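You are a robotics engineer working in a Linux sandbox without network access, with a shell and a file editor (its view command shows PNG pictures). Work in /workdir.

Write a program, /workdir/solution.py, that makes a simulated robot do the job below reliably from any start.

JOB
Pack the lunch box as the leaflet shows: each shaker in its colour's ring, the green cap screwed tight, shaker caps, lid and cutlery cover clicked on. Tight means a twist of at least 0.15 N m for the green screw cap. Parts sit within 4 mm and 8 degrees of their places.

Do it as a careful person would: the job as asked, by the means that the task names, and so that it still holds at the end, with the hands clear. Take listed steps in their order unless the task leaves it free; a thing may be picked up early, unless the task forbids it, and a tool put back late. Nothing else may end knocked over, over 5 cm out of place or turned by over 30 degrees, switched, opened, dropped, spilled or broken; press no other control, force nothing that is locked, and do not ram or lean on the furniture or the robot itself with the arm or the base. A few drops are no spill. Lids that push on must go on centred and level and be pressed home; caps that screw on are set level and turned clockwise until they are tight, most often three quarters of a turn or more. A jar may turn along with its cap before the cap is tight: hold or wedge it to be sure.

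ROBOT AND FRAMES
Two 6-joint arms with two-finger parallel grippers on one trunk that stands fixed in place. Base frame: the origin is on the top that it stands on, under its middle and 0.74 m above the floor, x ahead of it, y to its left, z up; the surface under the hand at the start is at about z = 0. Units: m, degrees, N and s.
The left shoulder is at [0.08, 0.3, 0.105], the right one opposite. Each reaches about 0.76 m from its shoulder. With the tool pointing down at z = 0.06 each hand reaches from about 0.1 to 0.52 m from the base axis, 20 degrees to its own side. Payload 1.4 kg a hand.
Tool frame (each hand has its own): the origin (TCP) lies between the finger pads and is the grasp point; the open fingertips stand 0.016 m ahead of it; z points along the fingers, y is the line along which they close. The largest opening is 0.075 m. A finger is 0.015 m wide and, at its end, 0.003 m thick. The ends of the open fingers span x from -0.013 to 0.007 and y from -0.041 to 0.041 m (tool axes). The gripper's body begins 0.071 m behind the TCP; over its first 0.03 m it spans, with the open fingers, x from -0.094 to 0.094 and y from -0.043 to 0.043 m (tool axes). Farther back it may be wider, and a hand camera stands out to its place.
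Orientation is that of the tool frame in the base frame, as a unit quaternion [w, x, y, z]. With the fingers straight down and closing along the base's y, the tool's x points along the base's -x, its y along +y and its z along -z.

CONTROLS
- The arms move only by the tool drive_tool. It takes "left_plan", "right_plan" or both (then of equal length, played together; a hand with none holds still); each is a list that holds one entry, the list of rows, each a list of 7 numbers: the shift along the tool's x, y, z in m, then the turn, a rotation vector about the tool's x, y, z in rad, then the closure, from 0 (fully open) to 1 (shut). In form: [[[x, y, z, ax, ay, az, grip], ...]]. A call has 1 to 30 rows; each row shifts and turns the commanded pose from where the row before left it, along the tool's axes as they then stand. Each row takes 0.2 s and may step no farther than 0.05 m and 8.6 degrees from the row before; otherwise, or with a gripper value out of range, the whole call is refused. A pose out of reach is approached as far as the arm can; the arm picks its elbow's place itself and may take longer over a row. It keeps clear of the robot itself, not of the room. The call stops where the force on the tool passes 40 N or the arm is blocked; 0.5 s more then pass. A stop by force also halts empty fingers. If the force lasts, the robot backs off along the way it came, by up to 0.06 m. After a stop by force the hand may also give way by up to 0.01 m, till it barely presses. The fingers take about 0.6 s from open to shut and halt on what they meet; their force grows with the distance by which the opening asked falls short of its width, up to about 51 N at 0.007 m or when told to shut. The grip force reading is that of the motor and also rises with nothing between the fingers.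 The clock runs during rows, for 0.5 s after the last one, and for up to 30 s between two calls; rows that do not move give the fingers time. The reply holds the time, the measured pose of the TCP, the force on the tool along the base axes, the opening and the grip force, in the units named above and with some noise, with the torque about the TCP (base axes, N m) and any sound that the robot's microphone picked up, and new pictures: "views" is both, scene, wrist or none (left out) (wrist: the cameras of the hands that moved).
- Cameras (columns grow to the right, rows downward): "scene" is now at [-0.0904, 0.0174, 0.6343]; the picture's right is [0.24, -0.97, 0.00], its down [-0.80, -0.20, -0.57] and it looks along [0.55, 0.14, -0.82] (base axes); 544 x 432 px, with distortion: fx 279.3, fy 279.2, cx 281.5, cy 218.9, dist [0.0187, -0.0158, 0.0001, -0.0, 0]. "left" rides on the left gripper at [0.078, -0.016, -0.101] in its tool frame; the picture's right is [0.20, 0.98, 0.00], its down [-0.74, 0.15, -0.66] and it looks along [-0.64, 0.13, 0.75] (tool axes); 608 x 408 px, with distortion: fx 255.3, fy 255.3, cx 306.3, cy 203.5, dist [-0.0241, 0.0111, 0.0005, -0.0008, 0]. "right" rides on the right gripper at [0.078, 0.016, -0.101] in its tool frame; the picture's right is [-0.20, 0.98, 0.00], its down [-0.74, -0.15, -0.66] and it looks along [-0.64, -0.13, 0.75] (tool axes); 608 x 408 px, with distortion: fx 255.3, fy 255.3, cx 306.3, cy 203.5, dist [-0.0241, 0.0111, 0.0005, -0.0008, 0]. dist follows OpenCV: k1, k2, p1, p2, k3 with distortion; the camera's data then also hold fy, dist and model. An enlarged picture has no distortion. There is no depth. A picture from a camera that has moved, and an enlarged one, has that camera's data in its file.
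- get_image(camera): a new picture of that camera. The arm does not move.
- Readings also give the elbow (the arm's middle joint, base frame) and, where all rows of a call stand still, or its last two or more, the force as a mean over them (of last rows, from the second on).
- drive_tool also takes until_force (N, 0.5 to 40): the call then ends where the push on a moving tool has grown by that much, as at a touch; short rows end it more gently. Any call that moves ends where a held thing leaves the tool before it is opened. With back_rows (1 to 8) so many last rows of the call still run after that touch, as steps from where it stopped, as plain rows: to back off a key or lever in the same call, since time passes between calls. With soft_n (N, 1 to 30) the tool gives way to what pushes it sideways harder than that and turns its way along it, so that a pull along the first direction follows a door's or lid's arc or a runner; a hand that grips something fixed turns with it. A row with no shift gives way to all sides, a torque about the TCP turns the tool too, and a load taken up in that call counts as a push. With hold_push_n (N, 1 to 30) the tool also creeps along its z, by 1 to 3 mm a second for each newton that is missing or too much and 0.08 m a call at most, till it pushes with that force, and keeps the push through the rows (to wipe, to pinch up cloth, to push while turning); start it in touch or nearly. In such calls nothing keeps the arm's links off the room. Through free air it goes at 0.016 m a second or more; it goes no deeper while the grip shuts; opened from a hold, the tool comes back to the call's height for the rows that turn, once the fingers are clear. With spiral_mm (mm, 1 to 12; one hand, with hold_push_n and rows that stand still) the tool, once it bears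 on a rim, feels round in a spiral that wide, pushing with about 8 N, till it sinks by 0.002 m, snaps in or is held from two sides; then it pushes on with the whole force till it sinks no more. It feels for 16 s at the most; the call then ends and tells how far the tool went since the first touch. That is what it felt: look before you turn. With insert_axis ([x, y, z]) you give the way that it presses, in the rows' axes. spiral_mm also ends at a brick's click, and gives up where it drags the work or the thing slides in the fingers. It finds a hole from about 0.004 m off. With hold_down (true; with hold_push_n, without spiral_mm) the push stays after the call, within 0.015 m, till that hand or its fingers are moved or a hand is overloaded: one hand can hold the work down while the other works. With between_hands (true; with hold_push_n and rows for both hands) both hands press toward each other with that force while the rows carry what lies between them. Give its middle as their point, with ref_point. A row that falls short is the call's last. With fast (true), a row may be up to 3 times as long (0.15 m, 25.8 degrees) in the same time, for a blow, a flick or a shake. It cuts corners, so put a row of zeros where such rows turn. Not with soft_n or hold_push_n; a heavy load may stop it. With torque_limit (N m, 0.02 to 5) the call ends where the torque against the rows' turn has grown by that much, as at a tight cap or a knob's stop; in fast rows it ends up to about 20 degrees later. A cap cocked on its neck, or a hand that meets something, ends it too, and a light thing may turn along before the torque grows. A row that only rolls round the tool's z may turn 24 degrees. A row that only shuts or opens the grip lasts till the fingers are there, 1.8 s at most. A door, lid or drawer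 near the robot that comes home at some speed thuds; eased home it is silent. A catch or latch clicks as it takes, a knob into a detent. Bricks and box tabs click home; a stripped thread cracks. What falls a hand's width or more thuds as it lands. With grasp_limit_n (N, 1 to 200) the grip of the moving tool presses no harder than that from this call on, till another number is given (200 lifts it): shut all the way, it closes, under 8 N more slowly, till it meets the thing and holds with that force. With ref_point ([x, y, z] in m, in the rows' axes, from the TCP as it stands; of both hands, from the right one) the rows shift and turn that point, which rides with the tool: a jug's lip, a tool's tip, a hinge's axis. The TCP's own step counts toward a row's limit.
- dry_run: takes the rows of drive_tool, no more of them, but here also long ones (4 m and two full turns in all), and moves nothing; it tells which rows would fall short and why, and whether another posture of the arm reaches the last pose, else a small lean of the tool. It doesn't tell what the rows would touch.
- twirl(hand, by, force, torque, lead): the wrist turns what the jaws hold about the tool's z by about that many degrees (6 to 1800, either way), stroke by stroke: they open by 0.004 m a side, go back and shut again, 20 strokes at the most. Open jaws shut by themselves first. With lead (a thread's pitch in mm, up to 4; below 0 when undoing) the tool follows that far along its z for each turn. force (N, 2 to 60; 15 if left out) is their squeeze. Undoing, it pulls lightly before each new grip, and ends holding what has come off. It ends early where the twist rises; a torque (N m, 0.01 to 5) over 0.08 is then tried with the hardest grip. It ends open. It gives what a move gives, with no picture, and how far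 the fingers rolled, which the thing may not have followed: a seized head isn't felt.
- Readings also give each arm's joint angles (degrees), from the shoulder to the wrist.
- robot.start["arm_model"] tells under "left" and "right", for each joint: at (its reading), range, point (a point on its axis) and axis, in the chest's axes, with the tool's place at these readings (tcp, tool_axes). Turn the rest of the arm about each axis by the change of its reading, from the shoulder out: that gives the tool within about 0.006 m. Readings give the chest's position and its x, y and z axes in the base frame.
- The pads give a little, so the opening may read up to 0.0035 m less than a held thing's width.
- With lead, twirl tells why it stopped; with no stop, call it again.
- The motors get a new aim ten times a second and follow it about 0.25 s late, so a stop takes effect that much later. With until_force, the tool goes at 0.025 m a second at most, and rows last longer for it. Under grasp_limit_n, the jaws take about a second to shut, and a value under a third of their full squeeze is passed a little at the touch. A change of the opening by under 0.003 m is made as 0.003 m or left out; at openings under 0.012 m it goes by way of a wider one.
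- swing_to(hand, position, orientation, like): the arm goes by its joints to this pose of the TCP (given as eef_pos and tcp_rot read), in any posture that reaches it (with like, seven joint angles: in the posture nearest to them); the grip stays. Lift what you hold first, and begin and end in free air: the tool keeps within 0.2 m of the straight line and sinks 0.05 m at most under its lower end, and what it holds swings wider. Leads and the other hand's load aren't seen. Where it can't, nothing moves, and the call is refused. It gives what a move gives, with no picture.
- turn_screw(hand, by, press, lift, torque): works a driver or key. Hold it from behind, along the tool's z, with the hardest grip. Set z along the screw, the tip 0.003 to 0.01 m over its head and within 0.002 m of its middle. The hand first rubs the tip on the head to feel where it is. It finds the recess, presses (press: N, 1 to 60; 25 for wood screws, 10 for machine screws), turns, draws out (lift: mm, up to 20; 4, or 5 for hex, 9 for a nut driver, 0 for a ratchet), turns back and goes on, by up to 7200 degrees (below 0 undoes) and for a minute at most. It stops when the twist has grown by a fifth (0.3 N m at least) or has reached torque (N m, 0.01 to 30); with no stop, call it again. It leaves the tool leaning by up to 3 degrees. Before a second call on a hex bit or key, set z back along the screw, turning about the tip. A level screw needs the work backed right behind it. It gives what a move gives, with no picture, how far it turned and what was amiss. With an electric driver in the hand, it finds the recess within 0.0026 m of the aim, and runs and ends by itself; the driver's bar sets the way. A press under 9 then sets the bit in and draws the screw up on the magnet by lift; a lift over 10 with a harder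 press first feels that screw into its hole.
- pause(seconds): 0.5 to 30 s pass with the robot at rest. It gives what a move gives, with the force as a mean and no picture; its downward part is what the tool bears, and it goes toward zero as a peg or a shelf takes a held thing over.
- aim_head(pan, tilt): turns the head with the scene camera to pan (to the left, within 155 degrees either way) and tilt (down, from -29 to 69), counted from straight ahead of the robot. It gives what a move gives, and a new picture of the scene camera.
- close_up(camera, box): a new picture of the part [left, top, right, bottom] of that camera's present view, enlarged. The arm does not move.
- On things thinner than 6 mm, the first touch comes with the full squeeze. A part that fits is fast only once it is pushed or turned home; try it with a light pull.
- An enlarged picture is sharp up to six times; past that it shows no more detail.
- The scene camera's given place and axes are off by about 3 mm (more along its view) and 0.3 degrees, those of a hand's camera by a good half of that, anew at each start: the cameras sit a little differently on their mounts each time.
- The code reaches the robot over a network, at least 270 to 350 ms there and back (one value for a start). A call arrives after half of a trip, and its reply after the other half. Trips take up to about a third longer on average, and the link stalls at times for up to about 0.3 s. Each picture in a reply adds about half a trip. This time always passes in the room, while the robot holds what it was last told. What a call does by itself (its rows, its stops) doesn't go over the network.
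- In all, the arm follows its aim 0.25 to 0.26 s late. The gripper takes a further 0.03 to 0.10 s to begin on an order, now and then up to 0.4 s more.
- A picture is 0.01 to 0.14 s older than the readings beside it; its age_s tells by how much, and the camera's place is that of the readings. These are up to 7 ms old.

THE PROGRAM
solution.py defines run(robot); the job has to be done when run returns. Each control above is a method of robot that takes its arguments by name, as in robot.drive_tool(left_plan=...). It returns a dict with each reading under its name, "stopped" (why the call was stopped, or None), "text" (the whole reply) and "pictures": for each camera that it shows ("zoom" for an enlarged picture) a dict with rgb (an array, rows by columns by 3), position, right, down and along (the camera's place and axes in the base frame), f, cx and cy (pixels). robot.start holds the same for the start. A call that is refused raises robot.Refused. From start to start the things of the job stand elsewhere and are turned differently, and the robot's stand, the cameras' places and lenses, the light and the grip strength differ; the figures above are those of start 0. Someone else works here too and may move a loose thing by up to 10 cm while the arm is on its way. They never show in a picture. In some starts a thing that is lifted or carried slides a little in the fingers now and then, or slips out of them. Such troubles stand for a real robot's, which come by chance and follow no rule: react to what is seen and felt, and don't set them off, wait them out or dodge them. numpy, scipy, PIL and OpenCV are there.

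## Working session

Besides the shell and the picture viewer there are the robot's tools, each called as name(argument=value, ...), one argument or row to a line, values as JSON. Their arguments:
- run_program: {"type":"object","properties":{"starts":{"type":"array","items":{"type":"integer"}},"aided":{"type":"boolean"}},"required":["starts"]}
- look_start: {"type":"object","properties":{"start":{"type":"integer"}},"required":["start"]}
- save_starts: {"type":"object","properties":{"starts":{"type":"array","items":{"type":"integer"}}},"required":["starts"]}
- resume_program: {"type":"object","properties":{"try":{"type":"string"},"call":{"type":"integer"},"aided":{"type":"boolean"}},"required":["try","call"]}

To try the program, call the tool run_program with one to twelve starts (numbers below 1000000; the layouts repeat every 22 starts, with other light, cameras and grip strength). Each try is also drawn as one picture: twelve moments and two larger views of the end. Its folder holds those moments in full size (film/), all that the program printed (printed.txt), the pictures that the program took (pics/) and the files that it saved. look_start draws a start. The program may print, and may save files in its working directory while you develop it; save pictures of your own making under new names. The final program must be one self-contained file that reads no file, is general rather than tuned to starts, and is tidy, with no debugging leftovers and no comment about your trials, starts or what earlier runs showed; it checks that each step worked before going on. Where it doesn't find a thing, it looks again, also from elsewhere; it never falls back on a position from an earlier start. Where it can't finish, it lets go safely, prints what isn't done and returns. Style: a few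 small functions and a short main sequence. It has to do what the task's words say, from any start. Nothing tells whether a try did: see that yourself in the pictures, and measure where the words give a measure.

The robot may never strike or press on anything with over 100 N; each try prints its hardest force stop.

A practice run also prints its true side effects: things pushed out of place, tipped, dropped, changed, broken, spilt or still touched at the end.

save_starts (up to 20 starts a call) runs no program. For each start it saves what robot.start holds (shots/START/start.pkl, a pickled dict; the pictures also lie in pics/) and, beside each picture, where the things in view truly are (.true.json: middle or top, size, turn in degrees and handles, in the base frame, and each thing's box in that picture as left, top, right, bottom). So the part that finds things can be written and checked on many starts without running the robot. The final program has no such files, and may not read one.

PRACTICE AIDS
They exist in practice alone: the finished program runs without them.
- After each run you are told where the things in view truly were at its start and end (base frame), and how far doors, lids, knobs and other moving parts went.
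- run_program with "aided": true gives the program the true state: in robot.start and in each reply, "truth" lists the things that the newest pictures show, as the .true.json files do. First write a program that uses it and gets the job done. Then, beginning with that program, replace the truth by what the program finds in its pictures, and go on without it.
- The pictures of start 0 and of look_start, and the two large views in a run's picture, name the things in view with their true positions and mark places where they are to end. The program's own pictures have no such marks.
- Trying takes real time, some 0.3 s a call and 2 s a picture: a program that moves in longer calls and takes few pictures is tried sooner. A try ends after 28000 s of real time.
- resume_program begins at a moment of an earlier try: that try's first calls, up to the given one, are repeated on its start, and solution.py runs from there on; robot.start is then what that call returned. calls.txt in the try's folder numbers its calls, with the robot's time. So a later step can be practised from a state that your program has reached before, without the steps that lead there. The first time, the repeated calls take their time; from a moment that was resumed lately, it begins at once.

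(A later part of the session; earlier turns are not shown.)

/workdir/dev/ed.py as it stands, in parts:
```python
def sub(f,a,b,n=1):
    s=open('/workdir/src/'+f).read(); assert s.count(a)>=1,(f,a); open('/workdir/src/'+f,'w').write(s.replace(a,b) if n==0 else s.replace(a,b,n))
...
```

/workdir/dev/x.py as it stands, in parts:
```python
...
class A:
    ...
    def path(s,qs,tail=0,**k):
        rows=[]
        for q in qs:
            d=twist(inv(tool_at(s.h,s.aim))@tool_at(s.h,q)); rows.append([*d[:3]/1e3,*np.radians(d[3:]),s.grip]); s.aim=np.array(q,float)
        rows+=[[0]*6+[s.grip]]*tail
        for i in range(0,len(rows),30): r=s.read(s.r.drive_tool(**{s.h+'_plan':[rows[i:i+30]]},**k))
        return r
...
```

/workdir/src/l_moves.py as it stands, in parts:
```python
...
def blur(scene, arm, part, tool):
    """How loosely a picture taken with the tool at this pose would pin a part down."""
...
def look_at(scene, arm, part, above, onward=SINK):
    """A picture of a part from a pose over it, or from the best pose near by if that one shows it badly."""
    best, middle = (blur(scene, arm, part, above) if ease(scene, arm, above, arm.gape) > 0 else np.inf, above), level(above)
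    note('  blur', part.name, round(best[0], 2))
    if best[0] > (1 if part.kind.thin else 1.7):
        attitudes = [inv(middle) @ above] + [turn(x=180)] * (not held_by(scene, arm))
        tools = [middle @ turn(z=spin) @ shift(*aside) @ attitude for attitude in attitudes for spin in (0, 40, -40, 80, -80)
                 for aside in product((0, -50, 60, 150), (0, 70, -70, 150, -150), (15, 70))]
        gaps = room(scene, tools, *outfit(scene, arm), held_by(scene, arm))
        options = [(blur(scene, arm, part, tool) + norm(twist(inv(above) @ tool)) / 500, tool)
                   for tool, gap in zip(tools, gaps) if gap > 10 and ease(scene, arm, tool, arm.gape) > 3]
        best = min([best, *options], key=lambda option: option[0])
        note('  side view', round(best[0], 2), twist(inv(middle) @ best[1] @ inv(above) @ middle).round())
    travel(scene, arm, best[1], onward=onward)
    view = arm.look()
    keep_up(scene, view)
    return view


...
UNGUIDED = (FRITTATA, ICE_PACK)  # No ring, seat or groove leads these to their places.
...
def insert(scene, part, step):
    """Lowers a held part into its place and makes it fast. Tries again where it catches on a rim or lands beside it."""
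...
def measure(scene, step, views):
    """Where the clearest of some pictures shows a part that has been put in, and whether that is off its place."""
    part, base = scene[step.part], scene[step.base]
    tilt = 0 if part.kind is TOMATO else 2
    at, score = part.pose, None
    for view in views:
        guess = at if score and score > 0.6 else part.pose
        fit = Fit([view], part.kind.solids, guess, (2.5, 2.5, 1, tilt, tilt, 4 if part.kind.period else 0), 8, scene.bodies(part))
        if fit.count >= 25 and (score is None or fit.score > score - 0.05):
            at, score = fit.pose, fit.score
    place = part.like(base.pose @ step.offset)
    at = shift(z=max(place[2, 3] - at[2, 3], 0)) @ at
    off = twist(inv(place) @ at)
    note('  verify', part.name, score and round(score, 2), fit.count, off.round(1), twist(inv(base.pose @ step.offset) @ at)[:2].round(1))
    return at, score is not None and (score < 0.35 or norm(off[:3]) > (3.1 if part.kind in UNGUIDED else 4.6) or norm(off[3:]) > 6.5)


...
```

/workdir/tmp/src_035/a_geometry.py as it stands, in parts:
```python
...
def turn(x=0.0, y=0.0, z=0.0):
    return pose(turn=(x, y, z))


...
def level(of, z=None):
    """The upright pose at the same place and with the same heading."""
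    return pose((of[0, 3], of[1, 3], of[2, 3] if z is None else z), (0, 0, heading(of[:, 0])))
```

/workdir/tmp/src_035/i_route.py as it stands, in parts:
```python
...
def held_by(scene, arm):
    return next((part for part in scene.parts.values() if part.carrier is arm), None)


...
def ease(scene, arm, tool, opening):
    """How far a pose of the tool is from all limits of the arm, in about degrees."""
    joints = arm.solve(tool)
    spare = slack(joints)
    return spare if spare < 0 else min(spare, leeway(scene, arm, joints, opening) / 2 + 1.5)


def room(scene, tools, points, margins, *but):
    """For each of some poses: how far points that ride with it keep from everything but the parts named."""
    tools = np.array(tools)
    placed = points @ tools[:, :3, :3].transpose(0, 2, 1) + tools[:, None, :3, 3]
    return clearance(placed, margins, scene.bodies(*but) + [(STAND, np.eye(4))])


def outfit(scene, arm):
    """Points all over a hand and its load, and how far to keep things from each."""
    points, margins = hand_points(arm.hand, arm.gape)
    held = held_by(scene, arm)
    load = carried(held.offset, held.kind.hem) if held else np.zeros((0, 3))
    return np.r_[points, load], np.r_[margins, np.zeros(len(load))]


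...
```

```bash
cd /workdir; cat src/c_parts.py; cat dev/sh.sh; cat dev/brief.py; cat solution.py
```

```text
# ---------------------------------------------------------------- parts

# For each colour: its tint less that of the table's wood, and how much that varies.
COLOURS = {
    'wood': ((0, 0, 0), (0.45, 0.04, 0.06)),
    'teal': ((-0.5, -0.85, 0.27), (0.6, 0.22, 0.08)),
    'white': ((0.25, -0.12, 0.21), (0.3, 0.04, 0.05)),
    'black': ((-1.3, -0.08, 0.17), (0.3, 0.1, 0.1)),
    'steel': ((-0.27, -0.11, 0.18), (0.2, 0.04, 0.05)),
    'green': ((-0.33, -0.55, -0.65), (0.4, 0.12, 0.2)),
    'orange': ((-0.29, 0.43, -0.58), (0.4, 0.08, 0.2)),
    'tomato': ((-0.33, 0.18, -1.2), (0.4, 0.06, 0.3)),
    'blue': ((-0.15, -0.62, 0.65), (0.4, 0.14, 0.12)),
    'yellow': ((-0.1, 0.02, -0.39), (0.3, 0.1, 0.11)),
    'amber': ((-0.69, 0.1, -0.6), (0.3, 0.05, 0.18)),
    'slate': ((-0.23, -0.21, 0.47), (0.35, 0.06, 0.06)),
    'walnut': ((-1.0, 0.18, -0.15), (0.3, 0.06, 0.08)),
    'oak': ((-0.4, 0.06, -0.12), (0.3, 0.05, 0.08)),
    'robot': ((-1.2, -0.1, 0.2), (0.4, 0.1, 0.1)),
}
LIGHT = 5  # A grip under so many newtons is one for soft food.


class Kind:
    """A kind of thing, with its origin under its middle and x along its length.

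    It looks the same after a turn by `period` (0: round). The first `telling` solids are those to search for, in
    steps of `step`, at the height `foot`; a find needs that `merit`. Each of the `holds` is a heading, a place along
    and across it, and the width there; the fingers cover the heights `pads` and close with `force`."""

    def __init__(self, solids, period, step, telling=1, merit=0.45, foot=0, holds=(), pads=(0, 0), force=50):
        self.solids, self.period, self.step, self.merit, self.foot = solids, period, step, merit, foot
        self.holds, self.pads, self.force, self.soft = holds, pads, force, force < LIGHT
        self.rims = [(solid.colour, *solid.rim(32 // telling)) for solid in solids[:telling]]
        self.hem = np.concatenate([np.c_[places, spans[:, k]] for _, places, _, spans in self.rims for k in (0, 1)])
        self.points = np.concatenate([solid.points for solid in solids])
        self.radius, (self.half, _, self.height) = norm(self.points[:, :2], axis=1).max(), self.points.max(0)
        self.thin, self.small = np.ptp(self.points[:, 1]) < 5, self.radius < 55
        self.toppled = shift(z=self.half) @ turn(y=90) @ shift(z=-self.height / 2)

    @cached_property
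    def on_side(self):
        """The kind of thing that this one is when it has toppled."""
        return Kind([Solid(solid.colour, carried(self.toppled, solid.points)) for solid in self.solids], 360, 3, len(self.solids))


def ring(colour, bore, x):
    """A ring on the box's floor, with its lead-in."""
    return [Solid(colour, drum(bore + 3, FLOOR, 11.1, x, ROW), drum(bore, FLOOR, 11.1, x, ROW)),
            Solid(colour, drum(bore + 3, 11.1, 13.3, x, ROW), lathe([(bore, 11.1), (bore + 2.8, 13.3)], x, ROW))]


def slot(angle, wall):
    """The two ribs on a wall of the box that take a divider."""
    profile = ((2, FLOOR), (5, FLOOR), (2, 35.5), (5, 39.5), (4.2, 39.5))
    return [Solid('teal', carried(turn(z=angle), [(x, side * y, z) for x in (wall - 5, wall) for y, z in profile])) for side in (-1, 1)]


def shaker(colour):
    solids = [Solid(colour, drum(10, 0, 35.5)), Solid('steel', lathe([(8.1, 35.5), (8.1, 40.5), (7, 42.7)]))]
    return Kind(solids, 0, 2.5, 2, holds=[(0, 0, 0, 20)], pads=(19, 35), force=25)


def shaker_cap(colour):
    return Kind([Solid(colour, lathe([(11.9, 0), (11.9, 11.2), (7, 12)]))], 0, 2.5, merit=0.57, holds=[(0, 0, 0, 23.8)], pads=(1.5, 11))


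def cutlery(colour, head):
    solids = [Solid(colour, rounded(93, 10.2, 0, 8, 2.8, -21)), Solid(colour, head)]
    return Kind(solids, 360, 3, 2, merit=0.52, foot=12, holds=[(0, -5, 0, 10), (180, 5, 0, 10)], pads=(2, 8), force=25)


def divider(length, notch, place):
    """It is held toward one end, so that the hand's camera sees that end."""
    solids = [Solid('white', np.r_[block(length, 3, 2, 34), block(length - 4, 3, 0, 36)], block(4, 3, notch, notch + 18))]
    return Kind(solids, 180, 5, foot=6, holds=[(0, place, 0, 3)], pads=(18, 36))


FLOOR, ROW = 3.6, 35.75
POT_X, SALT_X, PEPPER_X, SEATS_X = 28.6, 66.6, 95.3, (88.7, 22.9, 55.8)
BOX = Kind([Solid('teal', block(226, 146, 0, 42), block(220, 140, FLOOR, 42)),
            *ring('white', 10.75, SALT_X), *ring('black', 10.75, PEPPER_X), *ring('teal', 20.75, POT_X),
            *slot(0, 110), *slot(90, 70), *slot(180, 110), *slot(270, 70),
            *(Solid('teal', drum(11, FLOOR, 5.5, x, -ROW), drum(8, FLOOR, 5.5, x, -ROW)) for x in SEATS_X)], 360, 9,
           holds=[(angle, 25, across, 3) for angle, across in ((0, 71.5), (0, -71.5), (180, 71.5), (180, -71.5))], pads=(26, 42))
LID = Kind([Solid('teal', block(233.5, 153.5, 0, 25)),
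            Solid('teal', np.r_[block(149.5, 55.5, 25, 35.8), block(145.3, 51.3, 38, 38)], block(144.5, 50.5, 25, 38)),
            Solid('teal', block(144.5, 2.6, 25, 34.3))], 180, 9, holds=[(0, 0, 0, 55.5)], pads=(27, 38))
COVER = Kind([Solid('white', block(157, 62.6, 0, 9)), Solid('white', block(48.5, 11.4, 9, 20))], 180, 5,
             holds=[(0, 0, 0, 12), (90, 0, 0, 50)], pads=(10.5, 20))
LONG_DIVIDER, SHORT_DIVIDER = divider(219, 18, -55), divider(139, 0, -24)
ICE_PACK = Kind([Solid('blue', rounded(92, 46, 0, 36, 5.7))], 180, 5, holds=[(0, 0, 0, 46)], pads=(19, 33), force=25)
FRITTATA = Kind([Solid('yellow', rounded(42.6, 42.6, 0, 30, 2.7))], 90, 4, holds=[(0, 0, 0, 43)], pads=(13, 28), force=3)
TOMATO = Kind([Solid('tomato', globe(12.3) + (0, 0, 12))], 0, 2.5, holds=[(0, 0, 0, 24)], pads=(8.5, 18), force=3)
POT = Kind([Solid('amber', drum(20, 0, 34)), Solid('white', lathe([(17.2, 34), (17.2, 42.7), (16, 44)]), drum(14, 34, 44))],
           0, 2.5, 2, holds=[(0, 0, 0, 40)], pads=(18, 34), force=15)
SALT, PEPPER, WHITE_CAP, BLACK_CAP = shaker('white'), shaker('black'), shaker_cap('white'), shaker_cap('black')
GREEN_CAP = Kind([Solid('green', lathe([(21.2, 0), (21.2, 11.9), (18.5, 15.5)]))], 0, 3, holds=[(0, 0, 0, 43)], pads=(1.5, 12))
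SPOON = cutlery('green', lathe([(6, 0.2), (10, 8)]) * (2.24, 1, 1) + (46, 0, 0))
FORK = cutlery('orange', np.r_[block(31.5, 20, 2.5, 5.5, 51.75), block(1, 9, 2.5, 5.5, 25.5)])

LEAFLET = Kind([Solid('teal', carried(turn(y=30), block(0.6, 94.5, 13, 75, -0.3, -150))),
                Solid('white', [(x, y, z) for x, z in ((0, 0), (151, 262), (186, 0)) for y in (-213, 213)])], 360, 8)
BOARD = Kind([Solid('walnut', block(240, 226, 0, 10)), Solid('yellow', block(214, 200, 10, 40))], 180, 9, merit=0.2)
TRAY = Kind([Solid('slate', block(146, 62, 0, 6))], 180, 6)
DISH = Kind([Solid('white', block(163, 46, 0, 6))], 180, 5)
RACK = Kind([Solid('oak', block(100, 15, 0, 19, 0, y)) for y in (-31, -13, 13, 31)], 180, 5)
REST = Kind([Solid('oak', block(10, 86, 0, 12, x)) for x in (-42, 42)], 180, 5)
RACKED = Kind([Solid('white', block(219, 3, 6, 42, 0, 22)), Solid('white', block(139, 3, 6, 42, 0, -22)), *RACK.solids], 360, 5, 2)

THINGS = {'leaflet': LEAFLET, 'box': BOX, 'lid': LID, 'cover': COVER, 'rack': RACK, 'long divider': LONG_DIVIDER,
          'short divider': SHORT_DIVIDER, 'board': BOARD, 'tray': TRAY, 'dish': DISH, 'ice pack': ICE_PACK,
          'pot': POT, 'frittata 1': FRITTATA, 'frittata 2': FRITTATA, 'tomato 1': TOMATO, 'tomato 2': TOMATO,
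          'tomato 3': TOMATO, 'salt shaker': SALT, 'pepper shaker': PEPPER, 'green cap': GREEN_CAP, 'white cap': WHITE_CAP,
          'black cap': BLACK_CAP, 'spoon': SPOON, 'fork': FORK, 'rest': REST}
L () 
{ 
    awk "/--- $2/{c++} c>=1" runs/$1/log.txt | sed 's/  */ /g' | grep -v "blur\| at \[" | head -${3:-40} | cut -c1-160
}
"""brief.py RUN [pattern]: one compact line a start; steps with nothing matching are shown by name only."""
import sys,re,glob
pat=sys.argv[2] if len(sys.argv)>2 else r'TROUBLE|Trouble|search|^#(?!\d+ heard: snap)|caught|Error|moved|room|draw|Not done|packed'
for d in sorted(glob.glob('/workdir/runs/%s*'%sys.argv[1])):
    print('=====',d.split('/')[-1],end=' '); head=''; name=''
    for l in open(d+'/log.txt'):
        l=re.sub(r'\s+',' ',l.strip()).replace('[ ','[').replace(' ]',']').replace('. ',' ').replace('.]',']').replace("'",'').replace('array','')
        if l.startswith('---'): name=l[4:l.index('#')].strip(); head='\n '+l[4:]+':'
        elif l.startswith('survey'): print(l[:400],end='')
        elif re.search(pat,l): print(head,(l.replace(' '+name,'') if name else l)[:150],end=';'); head=''
    print()
import sys; sys.path.insert(0,'/workdir/dev')
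from harness import *
@main
def run(R):
    scene=R.scene=Scene(R)
    get_ready(scene); save(scene,'calibrated')
    R.aim_head(pan=heading(scene['box'].pose[:,3]-HEAD)*.6,tilt=55)
    log('survey',survey_errors(R,scene))
    work(scene); finish(scene)
```

```bash
cd /workdir; cat src/h_scene.py src/k_plan.py
```

```text
# ---------------------------------------------------------------- the scene

SURE = 0.15  # A find is beyond doubt with so much more than its kind's merit.


class Part:
    """A thing in the room. It rides on its carrier, a part or an arm, if it has one.

    `doubt` is how far off its place may be. One that is `adrift` has been lost and may lie on anything; `ghosts` are
    the places where it was looked for in vain."""

    def __init__(self, name, kind):
        self.name, self.kind, self.carrier, self.offset = name, kind, None, shift(z=kind.foot)
        self.found, self.adrift, self.doubt, self.ghosts = False, False, 7.0, []
        self.period, self.hold, self.origin, self.lookout, self.failures = kind.period, None, None, None, []

    @property
    def root(self):
        return self.carrier.root if isinstance(self.carrier, Part) else self

    @property
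    def known(self):
        return self.root.found

    @property
    def pose(self):
        return self.offset if self.carrier is None else self.carrier.pose @ self.offset

    @property
    def fallen(self):
        return lean(self.pose) > 60

    @property
    def footing(self):
        """The level pose under it."""
        return level(self.pose, self.pose[2, 3] - self.kind.half * self.fallen)

    @property
    def steady(self):
        """Its pose to plan a grip for: level unless it clearly leans, with the same place for the fingers."""
        lift = shift(z=np.mean(self.kind.pads))
        return self.pose if lean(self.pose) > 6 else level(self.pose @ lift) @ inv(lift)

    @property
    def body(self):
        return self.kind.solids, self.pose

    @property
    def hem(self):
        return carried(self.pose, self.kind.hem)

    def put(self, at, carrier=None):
        self.found, self.carrier, self.offset = True, carrier, at if carrier is None else inv(carrier.pose) @ at

    def lose(self, z=None):
        self.put(level(self.footing, max(self.footing[2, 3], 0) if z is None else z))
        self.found, self.adrift, self.doubt = False, True, 7.0

    def like(self, at):
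        """Of the poses that look the same as this one, the one nearest to the part's present heading."""
        off = heading(at[:, 0]) - heading(self.pose[:, 0])
        return at @ turn(z=(wrapped(off, self.period) if self.period else 0) - off)


class Scene:
    """The robot and what it knows of the things round it."""

    def __init__(self, robot):
        self.robot = robot
        self.arms = [Arm(robot, hand) for hand in SIDE]
        self.parts = {name: Part(name, kind) for name, kind in THINGS.items()}
        self.done, self.borders = set(), None

    def __getitem__(self, name):
        return self.parts[name]

    def bodies(self, *but):
        return [part.body for part in self.parts.values() if part.known and part not in but]

    def loose(self):
        """The things of the job that lie by themselves."""
        return [part for part in self.parts.values() if part.kind.holds and part.carrier is None]

    def stake_out(self):
        """Takes the stretch of table that the things of the job lie on as the one to work in."""
        self.borders = ConvexHull(np.concatenate([part.hem[:, :2] for part in self.loose() if part.known])).equations

    def beyond(self, points):
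        return (points[..., :2] @ self.borders[:, :2].T + self.borders[:, 2]).max(-1)


def ground(scene, part, at):
    """The height of what a part would lie on at this place."""
    flat = [other.body for other in scene.parts.values() if other.known and other.kind in (TRAY, DISH, BOX, LID, COVER)]
    return max(100 - cast(flat, np.r_[at[:2, 3], 100], np.array([[0, 0, -1.0]]))[0][0], 0) if part.kind.small else at[2, 3]


def pick_out(scene, part, views, surer=0.0, around=(250, 0), radius=1000):
    """Where some pictures show a part lying, apart from other things that are known; None if they don't."""
    kind, best, found = part.kind, part.kind.merit + surer, None
    taken = [other.body for other in scene.parts.values() if other is not part and other.known
             and (other.kind.solids[0].colour == kind.solids[0].colour or other.kind in (LEAFLET, BOARD) or other.kind.small)]
    for shape in (kind, kind.on_side) if part.adrift and kind in (POT, SALT, PEPPER, FRITTATA) else (kind,):
        for merit, at, view in search(views, shape, part.footing[2, 3], np.array(around), radius, taken):
            sight = view.eye - at[:3, 3]
            at = shift(*sight * (ground(scene, part, at) - at[2, 3]) / sight[2]) @ at
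            at = part.like(at) if shape is kind else at @ kind.toppled
            merit -= 0.17 * any(apart(at, ghost) < 20 for ghost in part.ghosts)
            if merit > best:
                best, found = merit, at
    return found


def find(scene, parts, views, *zone):
    """Puts those of some parts that are missing where the pictures show them."""
    for part in parts:
        if not part.known and (at := pick_out(scene, part, views, *zone)) is not None:
            part.put(at)


def orient(scene, views):
    """Takes the empty box to lie end for end, if its white and black rings show clearly better that way."""
    def merit(at):
        fits = (Fit([view], BOX.solids[1:5], at, (3, 3, 0, 0, 0, 0), 4, [(BOX.solids[:1], at)], most=150) for view in views)
        return max(fit.score * min(fit.count / 50, 1) for fit in fits)

    box = scene['box']
    if box.known and not scene.done and merit(box.pose @ turn(z=180)) > merit(box.pose) + 0.3:
        box.put(box.pose @ turn(z=180))


def head_view(scene, pan, crops):
    """Enlarged pictures from the head at this pan. `crops` gives their boxes for the whole picture."""
    whole = View(scene.robot.aim_head(pan=pan, tilt=58)['pictures']['scene'])
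    views = [View(scene.robot.close_up(camera='scene', box=box)['pictures']['zoom']) for box in crops(whole)]
    for view in views:
        view.screens = [body for arm in scene.arms for body in arm.bodies()]
    return views


def halves(view):
    boxes = (np.tile(view.centre, 2) + view.focal[0] * np.array([-0.35, y - 0.28, 0.35, y + 0.28]) for y in (-0.24, 0.24))
    return [[int(edge) for edge in box] for box in boxes]


def survey(scene, parts, postures):
    """Looks the table over from the head for these parts, with the arms out of the way in some postures.
    Gives the pictures."""
    views, leaflet = [], scene['leaflet']
    for posture in postures:
        for arm in scene.arms:
            stow(scene, arm, posture)
        views += [view for pan in (-70, -42, -14, 70, 42, 14) for view in head_view(scene, pan, halves)]
    arms = [view.screens for view in views]
    for part in parts:
        for view, screens in zip(views, arms):
            view.screens = screens + [leaflet.body] * leaflet.known
        if part.name == 'rack':
            for _, at, _ in search(views, RACKED, 0, np.zeros(2), 1200)[:1]:
                part.put(at)
                scene['long divider'].put(at @ shift(0, 22, 6))
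                scene['short divider'].put(at @ shift(0, -22, 6))
        elif part.name == 'rest':
            if scene['fork'].known:
                part.put(level(scene['fork'].pose, 0) @ shift(y=26.5))
        else:
            if part.adrift:
                find(scene, [part], views, SURE, part.pose[:2, 3], 150)
            find(scene, [part], views, SURE if part.kind.holds else 0)
    orient(scene, views)
    return views
# ---------------------------------------------------------------- choosing how to hold things

# `grasp` is the tool's pose in the thing's frame. It leans by `tilt` along the jaws and by `sway` across them.
Hold = namedtuple('Hold', 'arm grasp width gape tilt sway')
STROKE = 30


def holds(scene, part, tilts=(0, 12, -12, 24, -24, 35, -35, 45, -45, -55), sways=None):
    """The ways to hold a part, each with its cost. A ball takes any lean, anything else is set askew by a sway."""
    (low, high), ball = part.kind.pads, part.kind is TOMATO
    for tilt, sway in product(tilts, sways or ((0, 13, -13) if ball else (0,))):
        axes = turn(y=-tilt) @ DOWN
        x, _, z = carried(axes, PAD).T
        middle = x[z - z.min() < high - low].mean()
        if part.fallen:  # The fingertips have to stay above the table.
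            middle = max(middle, x.max() + 2 - part.kind.half) if tilt > 0 else min(middle, x.min() - 2 + part.kind.half)
        pad = pose((0, 0, (low + high) / 2), (sway, 0, 0)) @ shift(-middle, 0, (low - high) / 2 - z.min())
        for (angle, along, across, width), arm in product(part.kind.holds, scene.arms):
            cost = (tilt / 15) ** 2 + (sway / (15 if ball else 7)) ** 2 + 5 * part.failures.count((arm.hand, tilt))
            gape = width + 5 + (0 if ball else abs(sway) / 2)
            yield cost, Hold(arm, turn(z=angle) @ shift(along, across) @ pad @ axes, width, gape, tilt, sway)


def headroom(scene, part, at):
    """How far a part has to rise from a pose to be clear over all that is near."""
    near = [other for other in scene.parts.values() if other is not part and other.known and other.kind is not LEAFLET
            and apart(other.pose, at) < other.kind.radius + part.kind.radius + 20]
    return max([other.pose[2, 3] + other.kind.height + 10 - at[2, 3] for other in near] + [part.kind.height - part.kind.pads[0] + 18, 30])


def way_in(kind):
    """The poses, from its target, that a part goes through. A divider dips its near end in and pushes the box along by
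    it, which leaves room for the far end."""
    return [shift(-kind.half - out, 0, up) @ turn(y=-np.degrees(dip / kind.half)) @ shift(kind.half)
            for out, up, dip in ((-6, 43.4, 12), (3.5, 29, 12), (8, 28, 1), (3, 6, 0)) if kind.thin]


def strain(part, hold, joints):
    """The cost of pressing a part on in a posture. The robot stops where the command leads the tool by about 140 mm,
    or where the command meets its guard."""
    hand, aim = hold.arm.hand, joints + hold.arm.lead(joints, 30)
    give = norm((tool_at(hand, aim) - tool_at(hand, joints))[:3, 3])
    return np.clip(give - 100, 0, 50) ** 2 / 60 + np.clip(5 - crowding(aim, hold.width), 0, 30) + (not part.kind.period) * (hold.tilt / 11) ** 2


def stance(scene, part, at, hold):
    """Of the tool poses for a hold on a part at a pose, the best: its cost and the pose."""
    rise = headroom(scene, part, at)
    pressed = part.kind in (BLACK_CAP, WHITE_CAP, GREEN_CAP, LID, COVER) and at[2, 3] > 25
    extras = [turn(z=-STROKE), turn(z=STROKE)] if part.kind is GREEN_CAP and pressed else way_in(part.kind)[:2]
    options = []
    for spin in np.arange(0, 360, part.kind.period or 15):
        tool = at @ turn(z=spin) @ hold.grasp
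        if ease(scene, hold.arm, tool, hold.gape) > 1:
            tools = [shift(z=up) @ tool for up in (0, 8, 20, rise)] + [at @ turn(z=spin) @ extra @ hold.grasp for extra in extras]
            spare = min(ease(scene, hold.arm, each, hold.gape) for each in (tool, *tools[3:]))
            if spare > 1:
                joints = hold.arm.solve(tool)
                options.append((max(2 - spare / 5, 0) ** 2 + (joints[5] / 150) ** 2 + (pressed and strain(part, hold, joints)), tools))
    if not options:
        return np.inf, None
    costs, tools = (np.array(column) for column in zip(*options))
    gaps = room(scene, np.concatenate(tools), *hand_points(hold.arm.hand, hold.gape), part).reshape(len(tools), -1).min(1)
    costs += np.maximum(8 - gaps, 0) ** 2 / 6 + np.maximum(1.5 - gaps, 0) ** 2 * 5
    return costs.min(), tools[costs.argmin(), 0]


def rated(scene, part, at, options):
    """Pairs of cost and hold, with the cost of a stance at a pose added; the best first."""
    options = [(cost + stance(scene, part, at, hold)[0], hold) for cost, hold in options]
    return sorted((option for option in options if option[0] < 100), key=lambda option: option[0])


def free_spots(scene, part):
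    """The poses on the table where a part would lie well clear of all others."""
    spots = np.array([pose((x, y, 0), (0, 0, angle)) for x in range(100, 520, 20) for y in range(-460, 720, 20)
                      for angle in np.arange(0, part.kind.period or 1, 30)])
    outline = part.kind.hem[:len(part.kind.hem) // 2]
    spots = spots[[scene.beyond(carried(spot, outline)).max() < 20 for spot in spots]]
    points = np.concatenate([outline * (share, share, 0) + (0, 0, 17) for share in (1, 0.65, 0.25)])
    gaps = [room(scene, batch, points, np.full(len(points), 16), part) for batch in np.array_split(spots, len(spots) // 100)]
    return spots[np.concatenate(gaps) > 0]


def stretch(arm, points, least, most):
    """How far some points lie nearer to an arm or farther from it than is handy."""
    distance = norm(points[..., :2] - foot(arm.hand)[:2], axis=-1)
    return np.maximum(least - distance, 0) + np.maximum(distance - most, 0)


def turn_round(scene, part):
    """A hold from above on a fallen part, and a spot to lay it on with its top toward that arm, which can then stand it up."""
    spots = free_spots(scene, part)
    for _, hold in rated(scene, part, part.pose, holds(scene, part, (60, -70, 75, 90, -90, 105, -110, 125, -125)))[:3]:
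        awkward = stretch(hold.arm, spots[:, :3, 3], 370, 430) + 0.1 * norm(spots[:, :2, 3] - part.pose[:2, 3], axis=1)
        for spot, veer in product(spots[np.argsort(awkward)[:40:4]], (0, 40, -40, 80, -80)):
            spot = spot @ turn(z=heading(foot(hold.arm.hand) - spot[:3, 3]) + veer) @ part.kind.toppled
            if stance(scene, part, spot, hold)[0] < 8 and rated(scene, part, spot, holds(scene, part, (45, -45))):
                return hold, spot
    raise Trouble(f'no hand can get at the {part.name}')


def plan(scene, part, target):
    """How to take a part to a target: the hold, and the spot where it first has to be put down for another, if any."""
    takes, gives = (rated(scene, part, at, holds(scene, part)) for at in (part.steady, target))
    if not gives:
        raise Trouble(f'no hand can get at the place of the {part.name}')
    best = [(cost, hold, None) for cost, hold in rated(scene, part, target, takes)[:1]] or [(np.inf, None, None)]
    if part.fallen and (not takes or takes[0][0] > 40):
        return turn_round(scene, part)
    if not takes and not part.kind.thin and part.kind is not COVER:
        takes = rated(scene, part, part.steady, holds(scene, part, sways=(14, -14, 26, -26)))
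    if not takes:
        return None, None
    if best[0][0] > takes[0][0] + gives[0][0] + 8 and not part.kind.thin:
        spots = free_spots(scene, part)
        awkward = sum(stretch(each[0][1].arm, spots[:, :3, 3], 250, 370) for each in (takes, gives))
        for spot in spots[np.argsort(awkward + 0.05 * norm(spots[:, :2, 3] - target[:2, 3], axis=1))[:60:4]]:
            first, second = (rated(scene, part, spot, each[:4]) for each in (takes, gives))
            if first and second:
                best.append((first[0][0] + second[0][0] + 8, first[0][1], spot))
    cost, hold, spot = min(best, key=lambda option: option[0])
    note('plan', part.name, round(cost, 1), hold and (hold.arm.hand, hold.tilt + hold.sway / 100), None if spot is None else twist(spot)[[0, 1, 5]].round(), round(takes[0][0], 1), round(gives[0][0], 1))
    if hold is None:
        raise Trouble(f'there is no way to bring the {part.name} to its place')
    return hold, spot
```

```bash
cd /workdir; for d in runs/037_*; do echo -n "$d: "; awk '/--- spoon/{c=1} /--- cover/{c=0} c' $d/log.txt | grep "blur lid\|side view" | sed 's/  */ /g' | tr '\n' ';' | cut -c1-250; echo; done; cat tmp/cu.py; python3 tmp/cu.py 037 | tail -30
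```

```text
runs/037_start154:  blur lid 1.46; blur lid 1.25;

runs/037_start155:  blur lid 1.55; blur lid 1.3;

runs/037_start156:  blur lid 1.56; blur lid 1.66;

runs/037_start157:  blur lid 1.35; blur lid 2.05; side view 1.05 [ 91. -15. 15. -0. 0. 40.]; blur lid 2.04; side view 1.05 [ 91. -15. 15. -0. -0. 40.];

runs/037_start158:  blur lid 1.68; blur lid 1.58;

runs/037_start159: 
runs/037_start160:  blur lid 1.29;

runs/037_start161:  blur lid 1.36; blur lid 2.07; side view 0.65 [60. 0. 15. -0. -0. -0.];

runs/037_start162:  blur lid 1.37; blur lid 1.8; side view 0.65 [60. 0. 15. 0. -0. 0.];

runs/037_start163:  blur lid 1.39; blur lid 1.28;

runs/037_start164:  blur lid 1.35; blur lid 1.78; side view 0.64 [60. -0. 15. 0. 0. -0.];

runs/037_start165:  blur lid 1.37; blur lid 1.8; side view 0.65 [60. -0. 15. 0. 0. 0.];

import glob,re,sys,numpy as np
rows=[]
for r in sys.argv[1:]:
  for f in sorted(glob.glob('runs/%s_*/log.txt'%r)):
    s=open(f).read(); ins={m[0]:float(m[1].split()[0]) for m in re.findall(r'verify (spoon|fork) \S+ \d+ \[([^\]]*)\]',s.split('--- cover')[1])[:2]} if '--- cover' in s else {}
    for sec in s.split('--- ')[1:]:
        n=sec.split()[0]
        if n in('spoon','fork') and 'TRUE [' in sec:
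            t=np.array(re.search(r'TRUE \[([^\]]*)\]',sec)[1].split(),float); b=re.findall(r'blur lid (\S+)\n(  side view (\S+))?',sec); p=re.findall(r"plan \w+ \S+ \('(\w)\w+', (\S+)\)",sec)
            v=re.findall(r'verify \w+ \S+ \d+ \[([^\]]*)\]',sec)
            if b and p and abs(t[3])<90: rows.append((f[14:17],n[0],t[0],abs(t[1])-13.3,float(b[0][0]),b[0][2],p[-1][0]+p[-1][1][:-2],float(v[-1].split()[0]),ins.get(n,np.nan)))
a=np.array([(r[2],r[3],r[4],r[7],r[8]) for r in rows]); print(len(a),'sd x,y',a[:,:2].std(0).round(2),'mean',a[:,:2].mean(0).round(2),'hand-true sd',(a[:,3]-a[:,0]).std().round(2),'head-true sd',np.nanstd(a[:,4]-a[:,0]).round(2),'blur',np.percentile(a[:,2],[0,25,50,75,100]))
for r in sorted(rows,key=lambda r:-abs(r[2]))[:10]: print('%s %s x %.1f y %.1f blur %.2f %s %s hand %.1f head %.1f'%r)
20 sd x,y [1.26 1.14] mean [ 0.26 -0.13] hand-true sd 1.02 head-true sd 0.38 blur [1.25   1.3575 1.505  1.705  2.07  ]
158 s x 3.2 y -1.4 blur 1.68  l24 hand -0.1 head 2.4
158 f x 2.7 y 1.8 blur 1.58  r24 hand 0.1 head 3.2
164 s x -1.8 y -1.3 blur 1.35  l0 hand -1.1 head -1.9
165 s x -1.6 y -1.4 blur 1.37  l0 hand -0.5 head -1.6
156 s x 1.4 y 1.7 blur 1.56  l0 hand 1.2 head 1.0
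161 f x 1.2 y -0.3 blur 2.07 0.65 l0 hand 1.9 head 2.0
164 f x -1.2 y 0.7 blur 1.78 0.64 l0 hand -1.1 head -1.8
162 s x 1.0 y -1.3 blur 1.37  l0 hand 0.9 head 1.0
162 f x 1.0 y 1.7 blur 1.80 0.65 l0 hand 1.3 head 0.7
163 s x 1.0 y -1.3 blur 1.39  l0 hand 0.1 head 0.5
```

```bash
cd /workdir; cat tmp/rad.py; python3 tmp/rad.py 037 | tail; python3 tmp/rad.py 035 | tail; cat dev/acc.py
```

```text
import sys; sys.path.insert(0,'dev')
from lib import *
import re,collections
D=collections.defaultdict(list); num=lambda s:np.array(s.split(),float)
for r in sys.argv[1:]:
  for f in sorted(glob.glob('runs/%s_*/log.txt'%r)):
    for sec in open(f).read().split('--- ')[1:]:
        n=sec.split(' #')[0]; st=[s for s in STEPS if s.part==n][0]; ck=f[:-7]+'ck_%s.pkl'%n.replace(' ','_')
        if st.finish is rest and 'TRUE [' in sec and os.path.exists(ck) and 'stale' not in sec:
            P=pickle.load(open(ck,'rb'))['parts']; base=P[st.base]['offset']; tool=base@P[n]['lookout']
            t=num(re.search(r'TRUE \[([^\]]*)\]',sec)[1]); 
            if st.base=='lid' and abs(t[3])>90: t[:2]*=-1
            e=t[:2]-st.offset[:2,3]; d=num(re.findall(r'down \[[^\]]*\] \[([^\]]*)\]',sec)[-1])[:2]; v=num(re.findall(r'verify .*\] \[([^\]]*)\]',sec)[-1])
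            a=re.findall(r'astray \S+ \S+ \[([^\]]*)\]',sec); a=num(a[-1])[:2] if a else d*np.nan
            M=inv(level(P[n]['lookout']))[:2,:2]
            if norm(e)<6: D[n.rstrip(' 123')].append(np.r_[M@e,M@d,M@a,M@v])
for n,a in D.items():
    a=np.array(a); print('%-9s %3d'%(n,len(a)),' | '.join('%s %s±%s'%(l,np.nanmean(a[:,k:k+2],0).round(1),np.nanstd(a[:,k:k+2],0).round(1)) for l,k in(('true',0),('down',2),('astray',4),('verify',6))))
frittata   24 true [ 0.5 -0.3]±[0.8 1.3] | down [ 0.3 -0.1]±[0.8 0.6] | astray [-0.5 -0.3]±[0.8 1. ] | verify [ 0.7 -0.3]±[0.7 1. ]
ice pack   12 true [0.4 0.4]±[0.7 1.3] | down [ 0.6 -0.1]±[0.8 0.5] | astray [0.1 0.3]±[0.9 1.4] | verify [0.4 0.5]±[0.8 1.1]
tomato     36 true [ 0.1 -0.1]±[0.8 1.1] | down [ 0.3 -0.1]±[0.6 0.5] | astray [nan nan]±[nan nan] | verify [-0.1 -0.1]±[0.7 0.8]
spoon      10 true [-0.2  0.7]±[1.4 1.1] | down [ 0.2 -0.1]±[0.5 0.7] | astray [nan nan]±[nan nan] | verify [-0.1  0.4]±[0.8 0.9]
fork       10 true [ 0.1 -0.1]±[1.1 1. ] | down [-0.3 -0.2]±[0.6 0.3] | astray [nan nan]±[nan nan] | verify [-0.6 -0.3]±[0.8 1. ]
frittata   21 true [0.9 0.4]±[1.2 1. ] | down [ 0.2 -0.2]±[0.7 0.8] | astray [0.3 0.4]±[0.7 1. ] | verify [0.9 0.4]±[0.9 1. ]
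ice pack    9 true [0.5 0.6]±[1.  1.2] | down [ 0.3 -0.1]±[0.3 0.5] | astray [0.1 0.3]±[0.8 0.9] | verify [0.5 0.5]±[1.3 0.9]
tomato     27 true [-0.  -0.1]±[0.8 0.7] | down [ 0.1 -0.2]±[0.4 0.4] | astray [nan nan]±[nan nan] | verify [-0.2 -0.3]±[0.5 0.8]
spoon       9 true [-0.1  0.8]±[1.4 0.4] | down [0.1 0. ]±[0.3 0.3] | astray [nan nan]±[nan nan] | verify [-0.2  0.9]±[0.9 0.4]
fork        8 true [-0.5  0.8]±[1.3 0.7] | down [-0.1  0.1]±[0.4 0.4] | astray [nan nan]±[nan nan] | verify [-0.5  0.6]±[0.7 0.6]
import sys,re,glob,numpy as np
NOM={'frittata 1':(-81.5,-35.75),'frittata 2':(-30.5,-35.75),'ice pack':(-55.75,35.75),'spoon':(0,13.3),'fork':(0,-13.3),'tomato 1':(88.7,-35.75),'tomato 2':(22.9,-35.75),'tomato 3':(55.8,-35.75)}
out={}
for d in sorted(sum((glob.glob('/workdir/runs/%s_*'%r) for r in sys.argv[1:]),[])):
    V=None;A=None
    for l in open(d+'/log.txt'):
        num=lambda s:np.array(s.replace(',',' ').split(),float)
        if l.startswith('---'): name=l[4:l.index('#')].strip()
        if 'verify '+(name if 'name' in dir() else '#') in l: V=num(re.findall(r'\[(.*?)\]',l)[-1])
        if l.startswith('  TRUE [') and name in NOM: out.setdefault(name.rstrip(' 12 3'),[]).append((num(re.findall(r'\[(.*?)\]',l)[0])[:2]-NOM[name],V,d[-3:]))
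for n,L in out.items():
    T=np.array([t for t,v,_ in L]); V=np.array([v for t,v,_ in L])
    print(n,len(T),'true mean',T.mean(0).round(1),'sd',T.std(0).round(1),'| seen-true mean',(V-T).mean(0).round(1),'sd',(V-T).std(0).round(1),'worst',[(s,*t.round(1).tolist(),*v.tolist()) for t,v,s in sorted(L,key=lambda x:-np.linalg.norm(x[0]))[:4]])/workdir/tmp/rad.py:18: RuntimeWarning: Mean of empty slice
  a=np.array(a); print('%-9s %3d'%(n,len(a)),' | '.join('%s %s±%s'%(l,np.nanmean(a[:,k:k+2],0).round(1),np.nanstd(a[:,k:k+2],0).round(1)) for l,k in(('true',0),('down',2),('astray',4),('verify',6))))
numpy/lib/_nanfunctions_impl.py:2015: RuntimeWarning: Degrees of freedom <= 0 for slice.
  var = nanvar(a, axis=axis, dtype=dtype, out=out, ddof=ddof,
/workdir/tmp/rad.py:18: RuntimeWarning: Mean of empty slice
  a=np.array(a); print('%-9s %3d'%(n,len(a)),' | '.join('%s %s±%s'%(l,np.nanmean(a[:,k:k+2],0).round(1),np.nanstd(a[:,k:k+2],0).round(1)) for l,k in(('true',0),('down',2),('astray',4),('verify',6))))
numpy/lib/_nanfunctions_impl.py:2015: RuntimeWarning: Degrees of freedom <= 0 for slice.
  var = nanvar(a, axis=axis, dtype=dtype, out=out, ddof=ddof,
```

```bash
cd /workdir; source dev/sh.sh; L 037_start158 "fork" 70; echo; L 037_start160 spoon 50
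```

```text
--- fork # 719
plan fork 20.8 ('right', 24.0) None 0.1 18.2
 locate fork 0.95 214 [-0.6 0.7 -0.7 -0. 0.1 -0.3]
 locate fork 0.96 389 [ 0.2 -0.2 0.2 0. 0.3 -0. ]
 settle 0 0.4 [-0.6 -0.7 -1. ]
 grasp fork [-0.4 -0.6 -1.1 0.3 -0. 0. ] opening 9.0 10 36.4
 in hand fork 0.9 287 [ 0.7 -0.4 1.8 0.7 -0.3 0.2]
 locate lid 0.89 764 [ 0.6 0.9 -3.3 0.1 -0. 0.2]
 settle 0 1.1 [ 0.6 -0.4 0.5]
 down [ 0.4 0.4 -0.8 -0. -0.2 -0.2] [ 0.4 0.4 -0.8]
 locate lid 0.92 922 [ 0.1 0.2 -0.3 0. 0.1 0.2]
 verify fork 0.91 171 [ 0.1 -1.2 -2.1 -0.4 1.5 0.4] [ 0.1 -1.2]
 TRUE [ 2.7 -15.1 59. -0. ] tilt 0 top 67
== checkpoint fork call 758 t 1685.2 cpu 50
--- cover # 758
 locate lid 0.92 1136 [1.6 1.3 0.1 0.1 0.1 0.1]
 verify spoon 0.91 211 [ 2.4 -0.8 -0.4 1.3 -0.2 -0.2] [ 2.4 -0.8]
 verify fork 0.98 116 [ 3.2 -0.6 -2. -1.3 0.5 -0.2] [ 3.2 -0.6]
 locate lid 0.89 920 [ 0.1 0.3 -0.2 0. 0.1 0. ]
 verify fork 0.92 159 [-0.9 -1.1 -3.1 -0.6 1.4 0.3] [-0.9 -1.1]
 verify fork 0.99 307 [-1.6 -1.1 -3.6 -2.3 1.9 0.2] [-1.6 -1.1]

Trouble: the fork does not sit right
--- fork # 774
plan fork 109.8 ('right', 0.0) [180. -80. -90.] 83.5 18.2
 locate fork 0.96 78 [-2.6 1.8 -5.5 0.6 1.1 0.4]

Trouble: the right hand cannot get there with the fork
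--- fork # 777

Trouble: no hand can get at the fork
--- fork # 777

Trouble: not found: fork
--- fork # 867

Trouble: not found: fork
--- fork # 957

Trouble: not found: fork
--- fork # 1047

Trouble: not found: fork
--- fork # 1137

Trouble: not found: fork
--- fork # 1227

Trouble: not found: fork
--- fork # 1317
Traceback (most recent call last):
 File "/workdir/dev/harness.py", line 66, in run
 try: fn(R)
 ~~^^^
 File "solution.py", line 9, in run
 work(scene); finish(scene)
 ~~~~^^^^^^^
 File "/workdir/src/m_job.py", line 97, in work
 seek(scene, [scene[step.base].root, scene[step.part]])
 ~~~~^^^^^^^^^^^^^^^^^^^^^^^^^^^^^^^^^^^^^^^^^^^^^^^^^^
 File "/workdir/src/l_moves.py", line 132, in seek
 views.append(arm.look())
 ~~~~~~~~^^
 File "/workdir/src/g_arm.py", line 197, in look
 view = View(self.robot.get_image(camera=self.hand)['pictures'][self.hand])
 ~~~~~~~~~~~~~~~~~~~~^^^^^^^^^^^^^^^^^^
 File "/workdir/dev/harness.py", line 26, in f
 if s.n>s.cap: raise KeyboardInterrupt('cap')
 ^^^^^^^^^^^^^^^^^^^^^^^^^^^^^^
KeyboardInterrupt: cap

--- spoon # 680
plan spoon 21.0 ('left', -12.0) None 2.6 18.3
 locate spoon 0.97 171 [-0.3 1.1 -1.6 -0. 0. 0.8]
 locate spoon 0.98 318 [ 0.1 0.2 -0.1 0. -0.1 -0.2]
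 settle 0 1.2 [ 0.1 -0.5 -0.6]
 grasp spoon [ 0.2 -0.3 -1.1 0.1 0.1 0.2] opening 9.4 10 22.7
 in hand spoon 1.0 136 [ 0.9 0.7 -0.4 -0.5 -0.5 -0. ]
 locate lid 0.89 687 [-1.1 0.8 0.3 0. -0.1 0.1]
 settle 0 1.2 [-0.4 0. -0. ]
 down [ 0.4 0. -0.1 -0. -0.2 0.2] [ 0.4 0. -0.1]
 locate lid 0.8 661 [ 1.3 2.3 -0.1 -0.1 -0.1 0.4]
 verify spoon 0.74 138 [ 2.8 -1.9 -0.9 1. -0.1 -0.7] [ 2.8 -1.9]
 verify spoon 0.93 263 [ 3.4 -1.1 -0.9 2.8 0.9 0.1] [ 3.4 -1.1]

Trouble: the spoon does not sit right
--- spoon # 711
plan spoon 42.6 ('left', 0.0) None 24.3 18.3
 locate spoon 0.89 189 [-1.3 -1.8 1.7 -5.3 -2. 0.4]
Traceback (most recent call last):
 File "/workdir/dev/harness.py", line 66, in run
 try: fn(R)
 ~~^^^
 File "solution.py", line 9, in run
 work(scene); finish(scene)
 ~~~~^^^^^^^
 File "/workdir/src/m_job.py", line 98, in work
 pack(scene, step)
 ~~~~^^^^^^^^^^^^^
 File "/workdir/src/m_job.py", line 75, in pack
 bring(scene, step)
 ~~~~~^^^^^^^^^^^^^
 File "/workdir/src/m_job.py", line 60, in bring
 fetch(scene, part, hold)
 ~~~~~^^^^^^^^^^^^^^^^^^^
 File "/workdir/src/l_moves.py", line 225, in fetch
 take(scene, part, hold)
 ~~~~^^^^^^^^^^^^^^^^^^^
 File "/workdir/src/l_moves.py", line 207, in take
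 tool = approach(scene, part, hold)
 File "/workdir/src/l_moves.py", line 172, in approach
 off = locate(scene, part, arm.look(part.hem if part.kind.radius < 70 else None))
 File "/workdir/src/l_moves.py", line 27, in locate
 if fit.score < (0.85 if root.adrift else 0.65) and (at := pick_out(scene, root, [view], 0, root.pose[:2, 3], 140)) is not None:
 ~~~~~~~~^^^^^^^^^^^^^^^^^^^^^^^^^^^^^^^^^^^^^^^^^^^^^^^
 File "/workdir/src/h_scene.py", line 105, in pick_out
 for merit, at, view in search(views, shape, part.footing[2, 3], np.array(around), radius, taken, scene.bodies(part) * part.adrift):
 ~~~~~~~~~~~~~~~~~~~^~~~~~~~~~~~~
TypeError: can't multiply sequence by non-int of type 'numpy.bool'
```

```bash
cd /workdir; cp -r src tmp/src_037b; python3 - <<'E'
import sys; sys.path.insert(0,'dev')
from ed import *
sub('l_moves.py',"""    best, middle = (blur(scene, arm, part, above) if ease(scene, arm, above, arm.gape) > 0 else np.inf, above), level(above)
""","""    best, middle = (blur(scene, arm, part, above) if ease(scene, arm, above, arm.gape) > 0 else np.inf, above), level(above)
    held = held_by(scene, arm)
""")
sub('l_moves.py',"if best[0] > (1 if part.kind.thin else 1.7):","if best[0] > (1 if part.kind.thin or held and held.kind in (SPOON, FORK) else 1.7):")
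sub('l_moves.py',"[turn(x=180)] * (not held_by(scene, arm))","[turn(x=180)] * (not held)")
sub('l_moves.py',"gaps = room(scene, tools, *outfit(scene, arm), held_by(scene, arm))","gaps = room(scene, tools, *outfit(scene, arm), held)")
sub('l_moves.py',"""    return at, score is not None and (score < 0.35 or norm(off[:3]) > (3.1 if part.kind in UNGUIDED else 4.6) or norm(off[3:]) > 6.5)
""","""    far, askew = (3.1, 6.5) if part.kind in UNGUIDED else (4.6, 8)
    return at, score is not None and (score < 0.35 or norm(off[:3]) > far or norm(off[3:]) > askew)
""")
E
(for i in 1 7 13; do python3 tmp/dry.py $i 2>&1 | tail -3 | cut -c1-200; done); rm -rf fits log.txt
```

```text
1 [305. 266. -86.] 27s 499 calls | longD 3 l0.0 | shortD 6 l24.0 | F1 11 l-12.0 | F2 4 l0.0 | ice pack 4 l0.0 | T1 3 l0.0 | T2 3 l0.0 | T3 2 l0.0 | pepper 2 l0.0 | salt 2 l-12.0 | pot 2 l0.0 | black c
7 [307. 132. -91.] 24s 499 calls | longD 2 l12.0 | shortD 5 l24.0 | F1 4 l0.0 | F2 5 l12.0 | ice pack 6 l12.0 | T1 1 r0.0 | T2 7 r24.13 | T3 5 r12.0 | pepper 8 r12.0 | salt 1 r12.0 | pot 2 l0.0 | blac
13 [194. 457. -94.] 25s 524 calls !!room [-60. -36.  -2.   0.   0.  50.] [74.  0.] left 0 | longD 3 l12.0 | shortD 6 l12.0 | F1 4 l12.0 | F2 4 l0.0 | ice pack 18 l24.14* | ice pack 4 l0.0 | T1 1 l0.0 
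```

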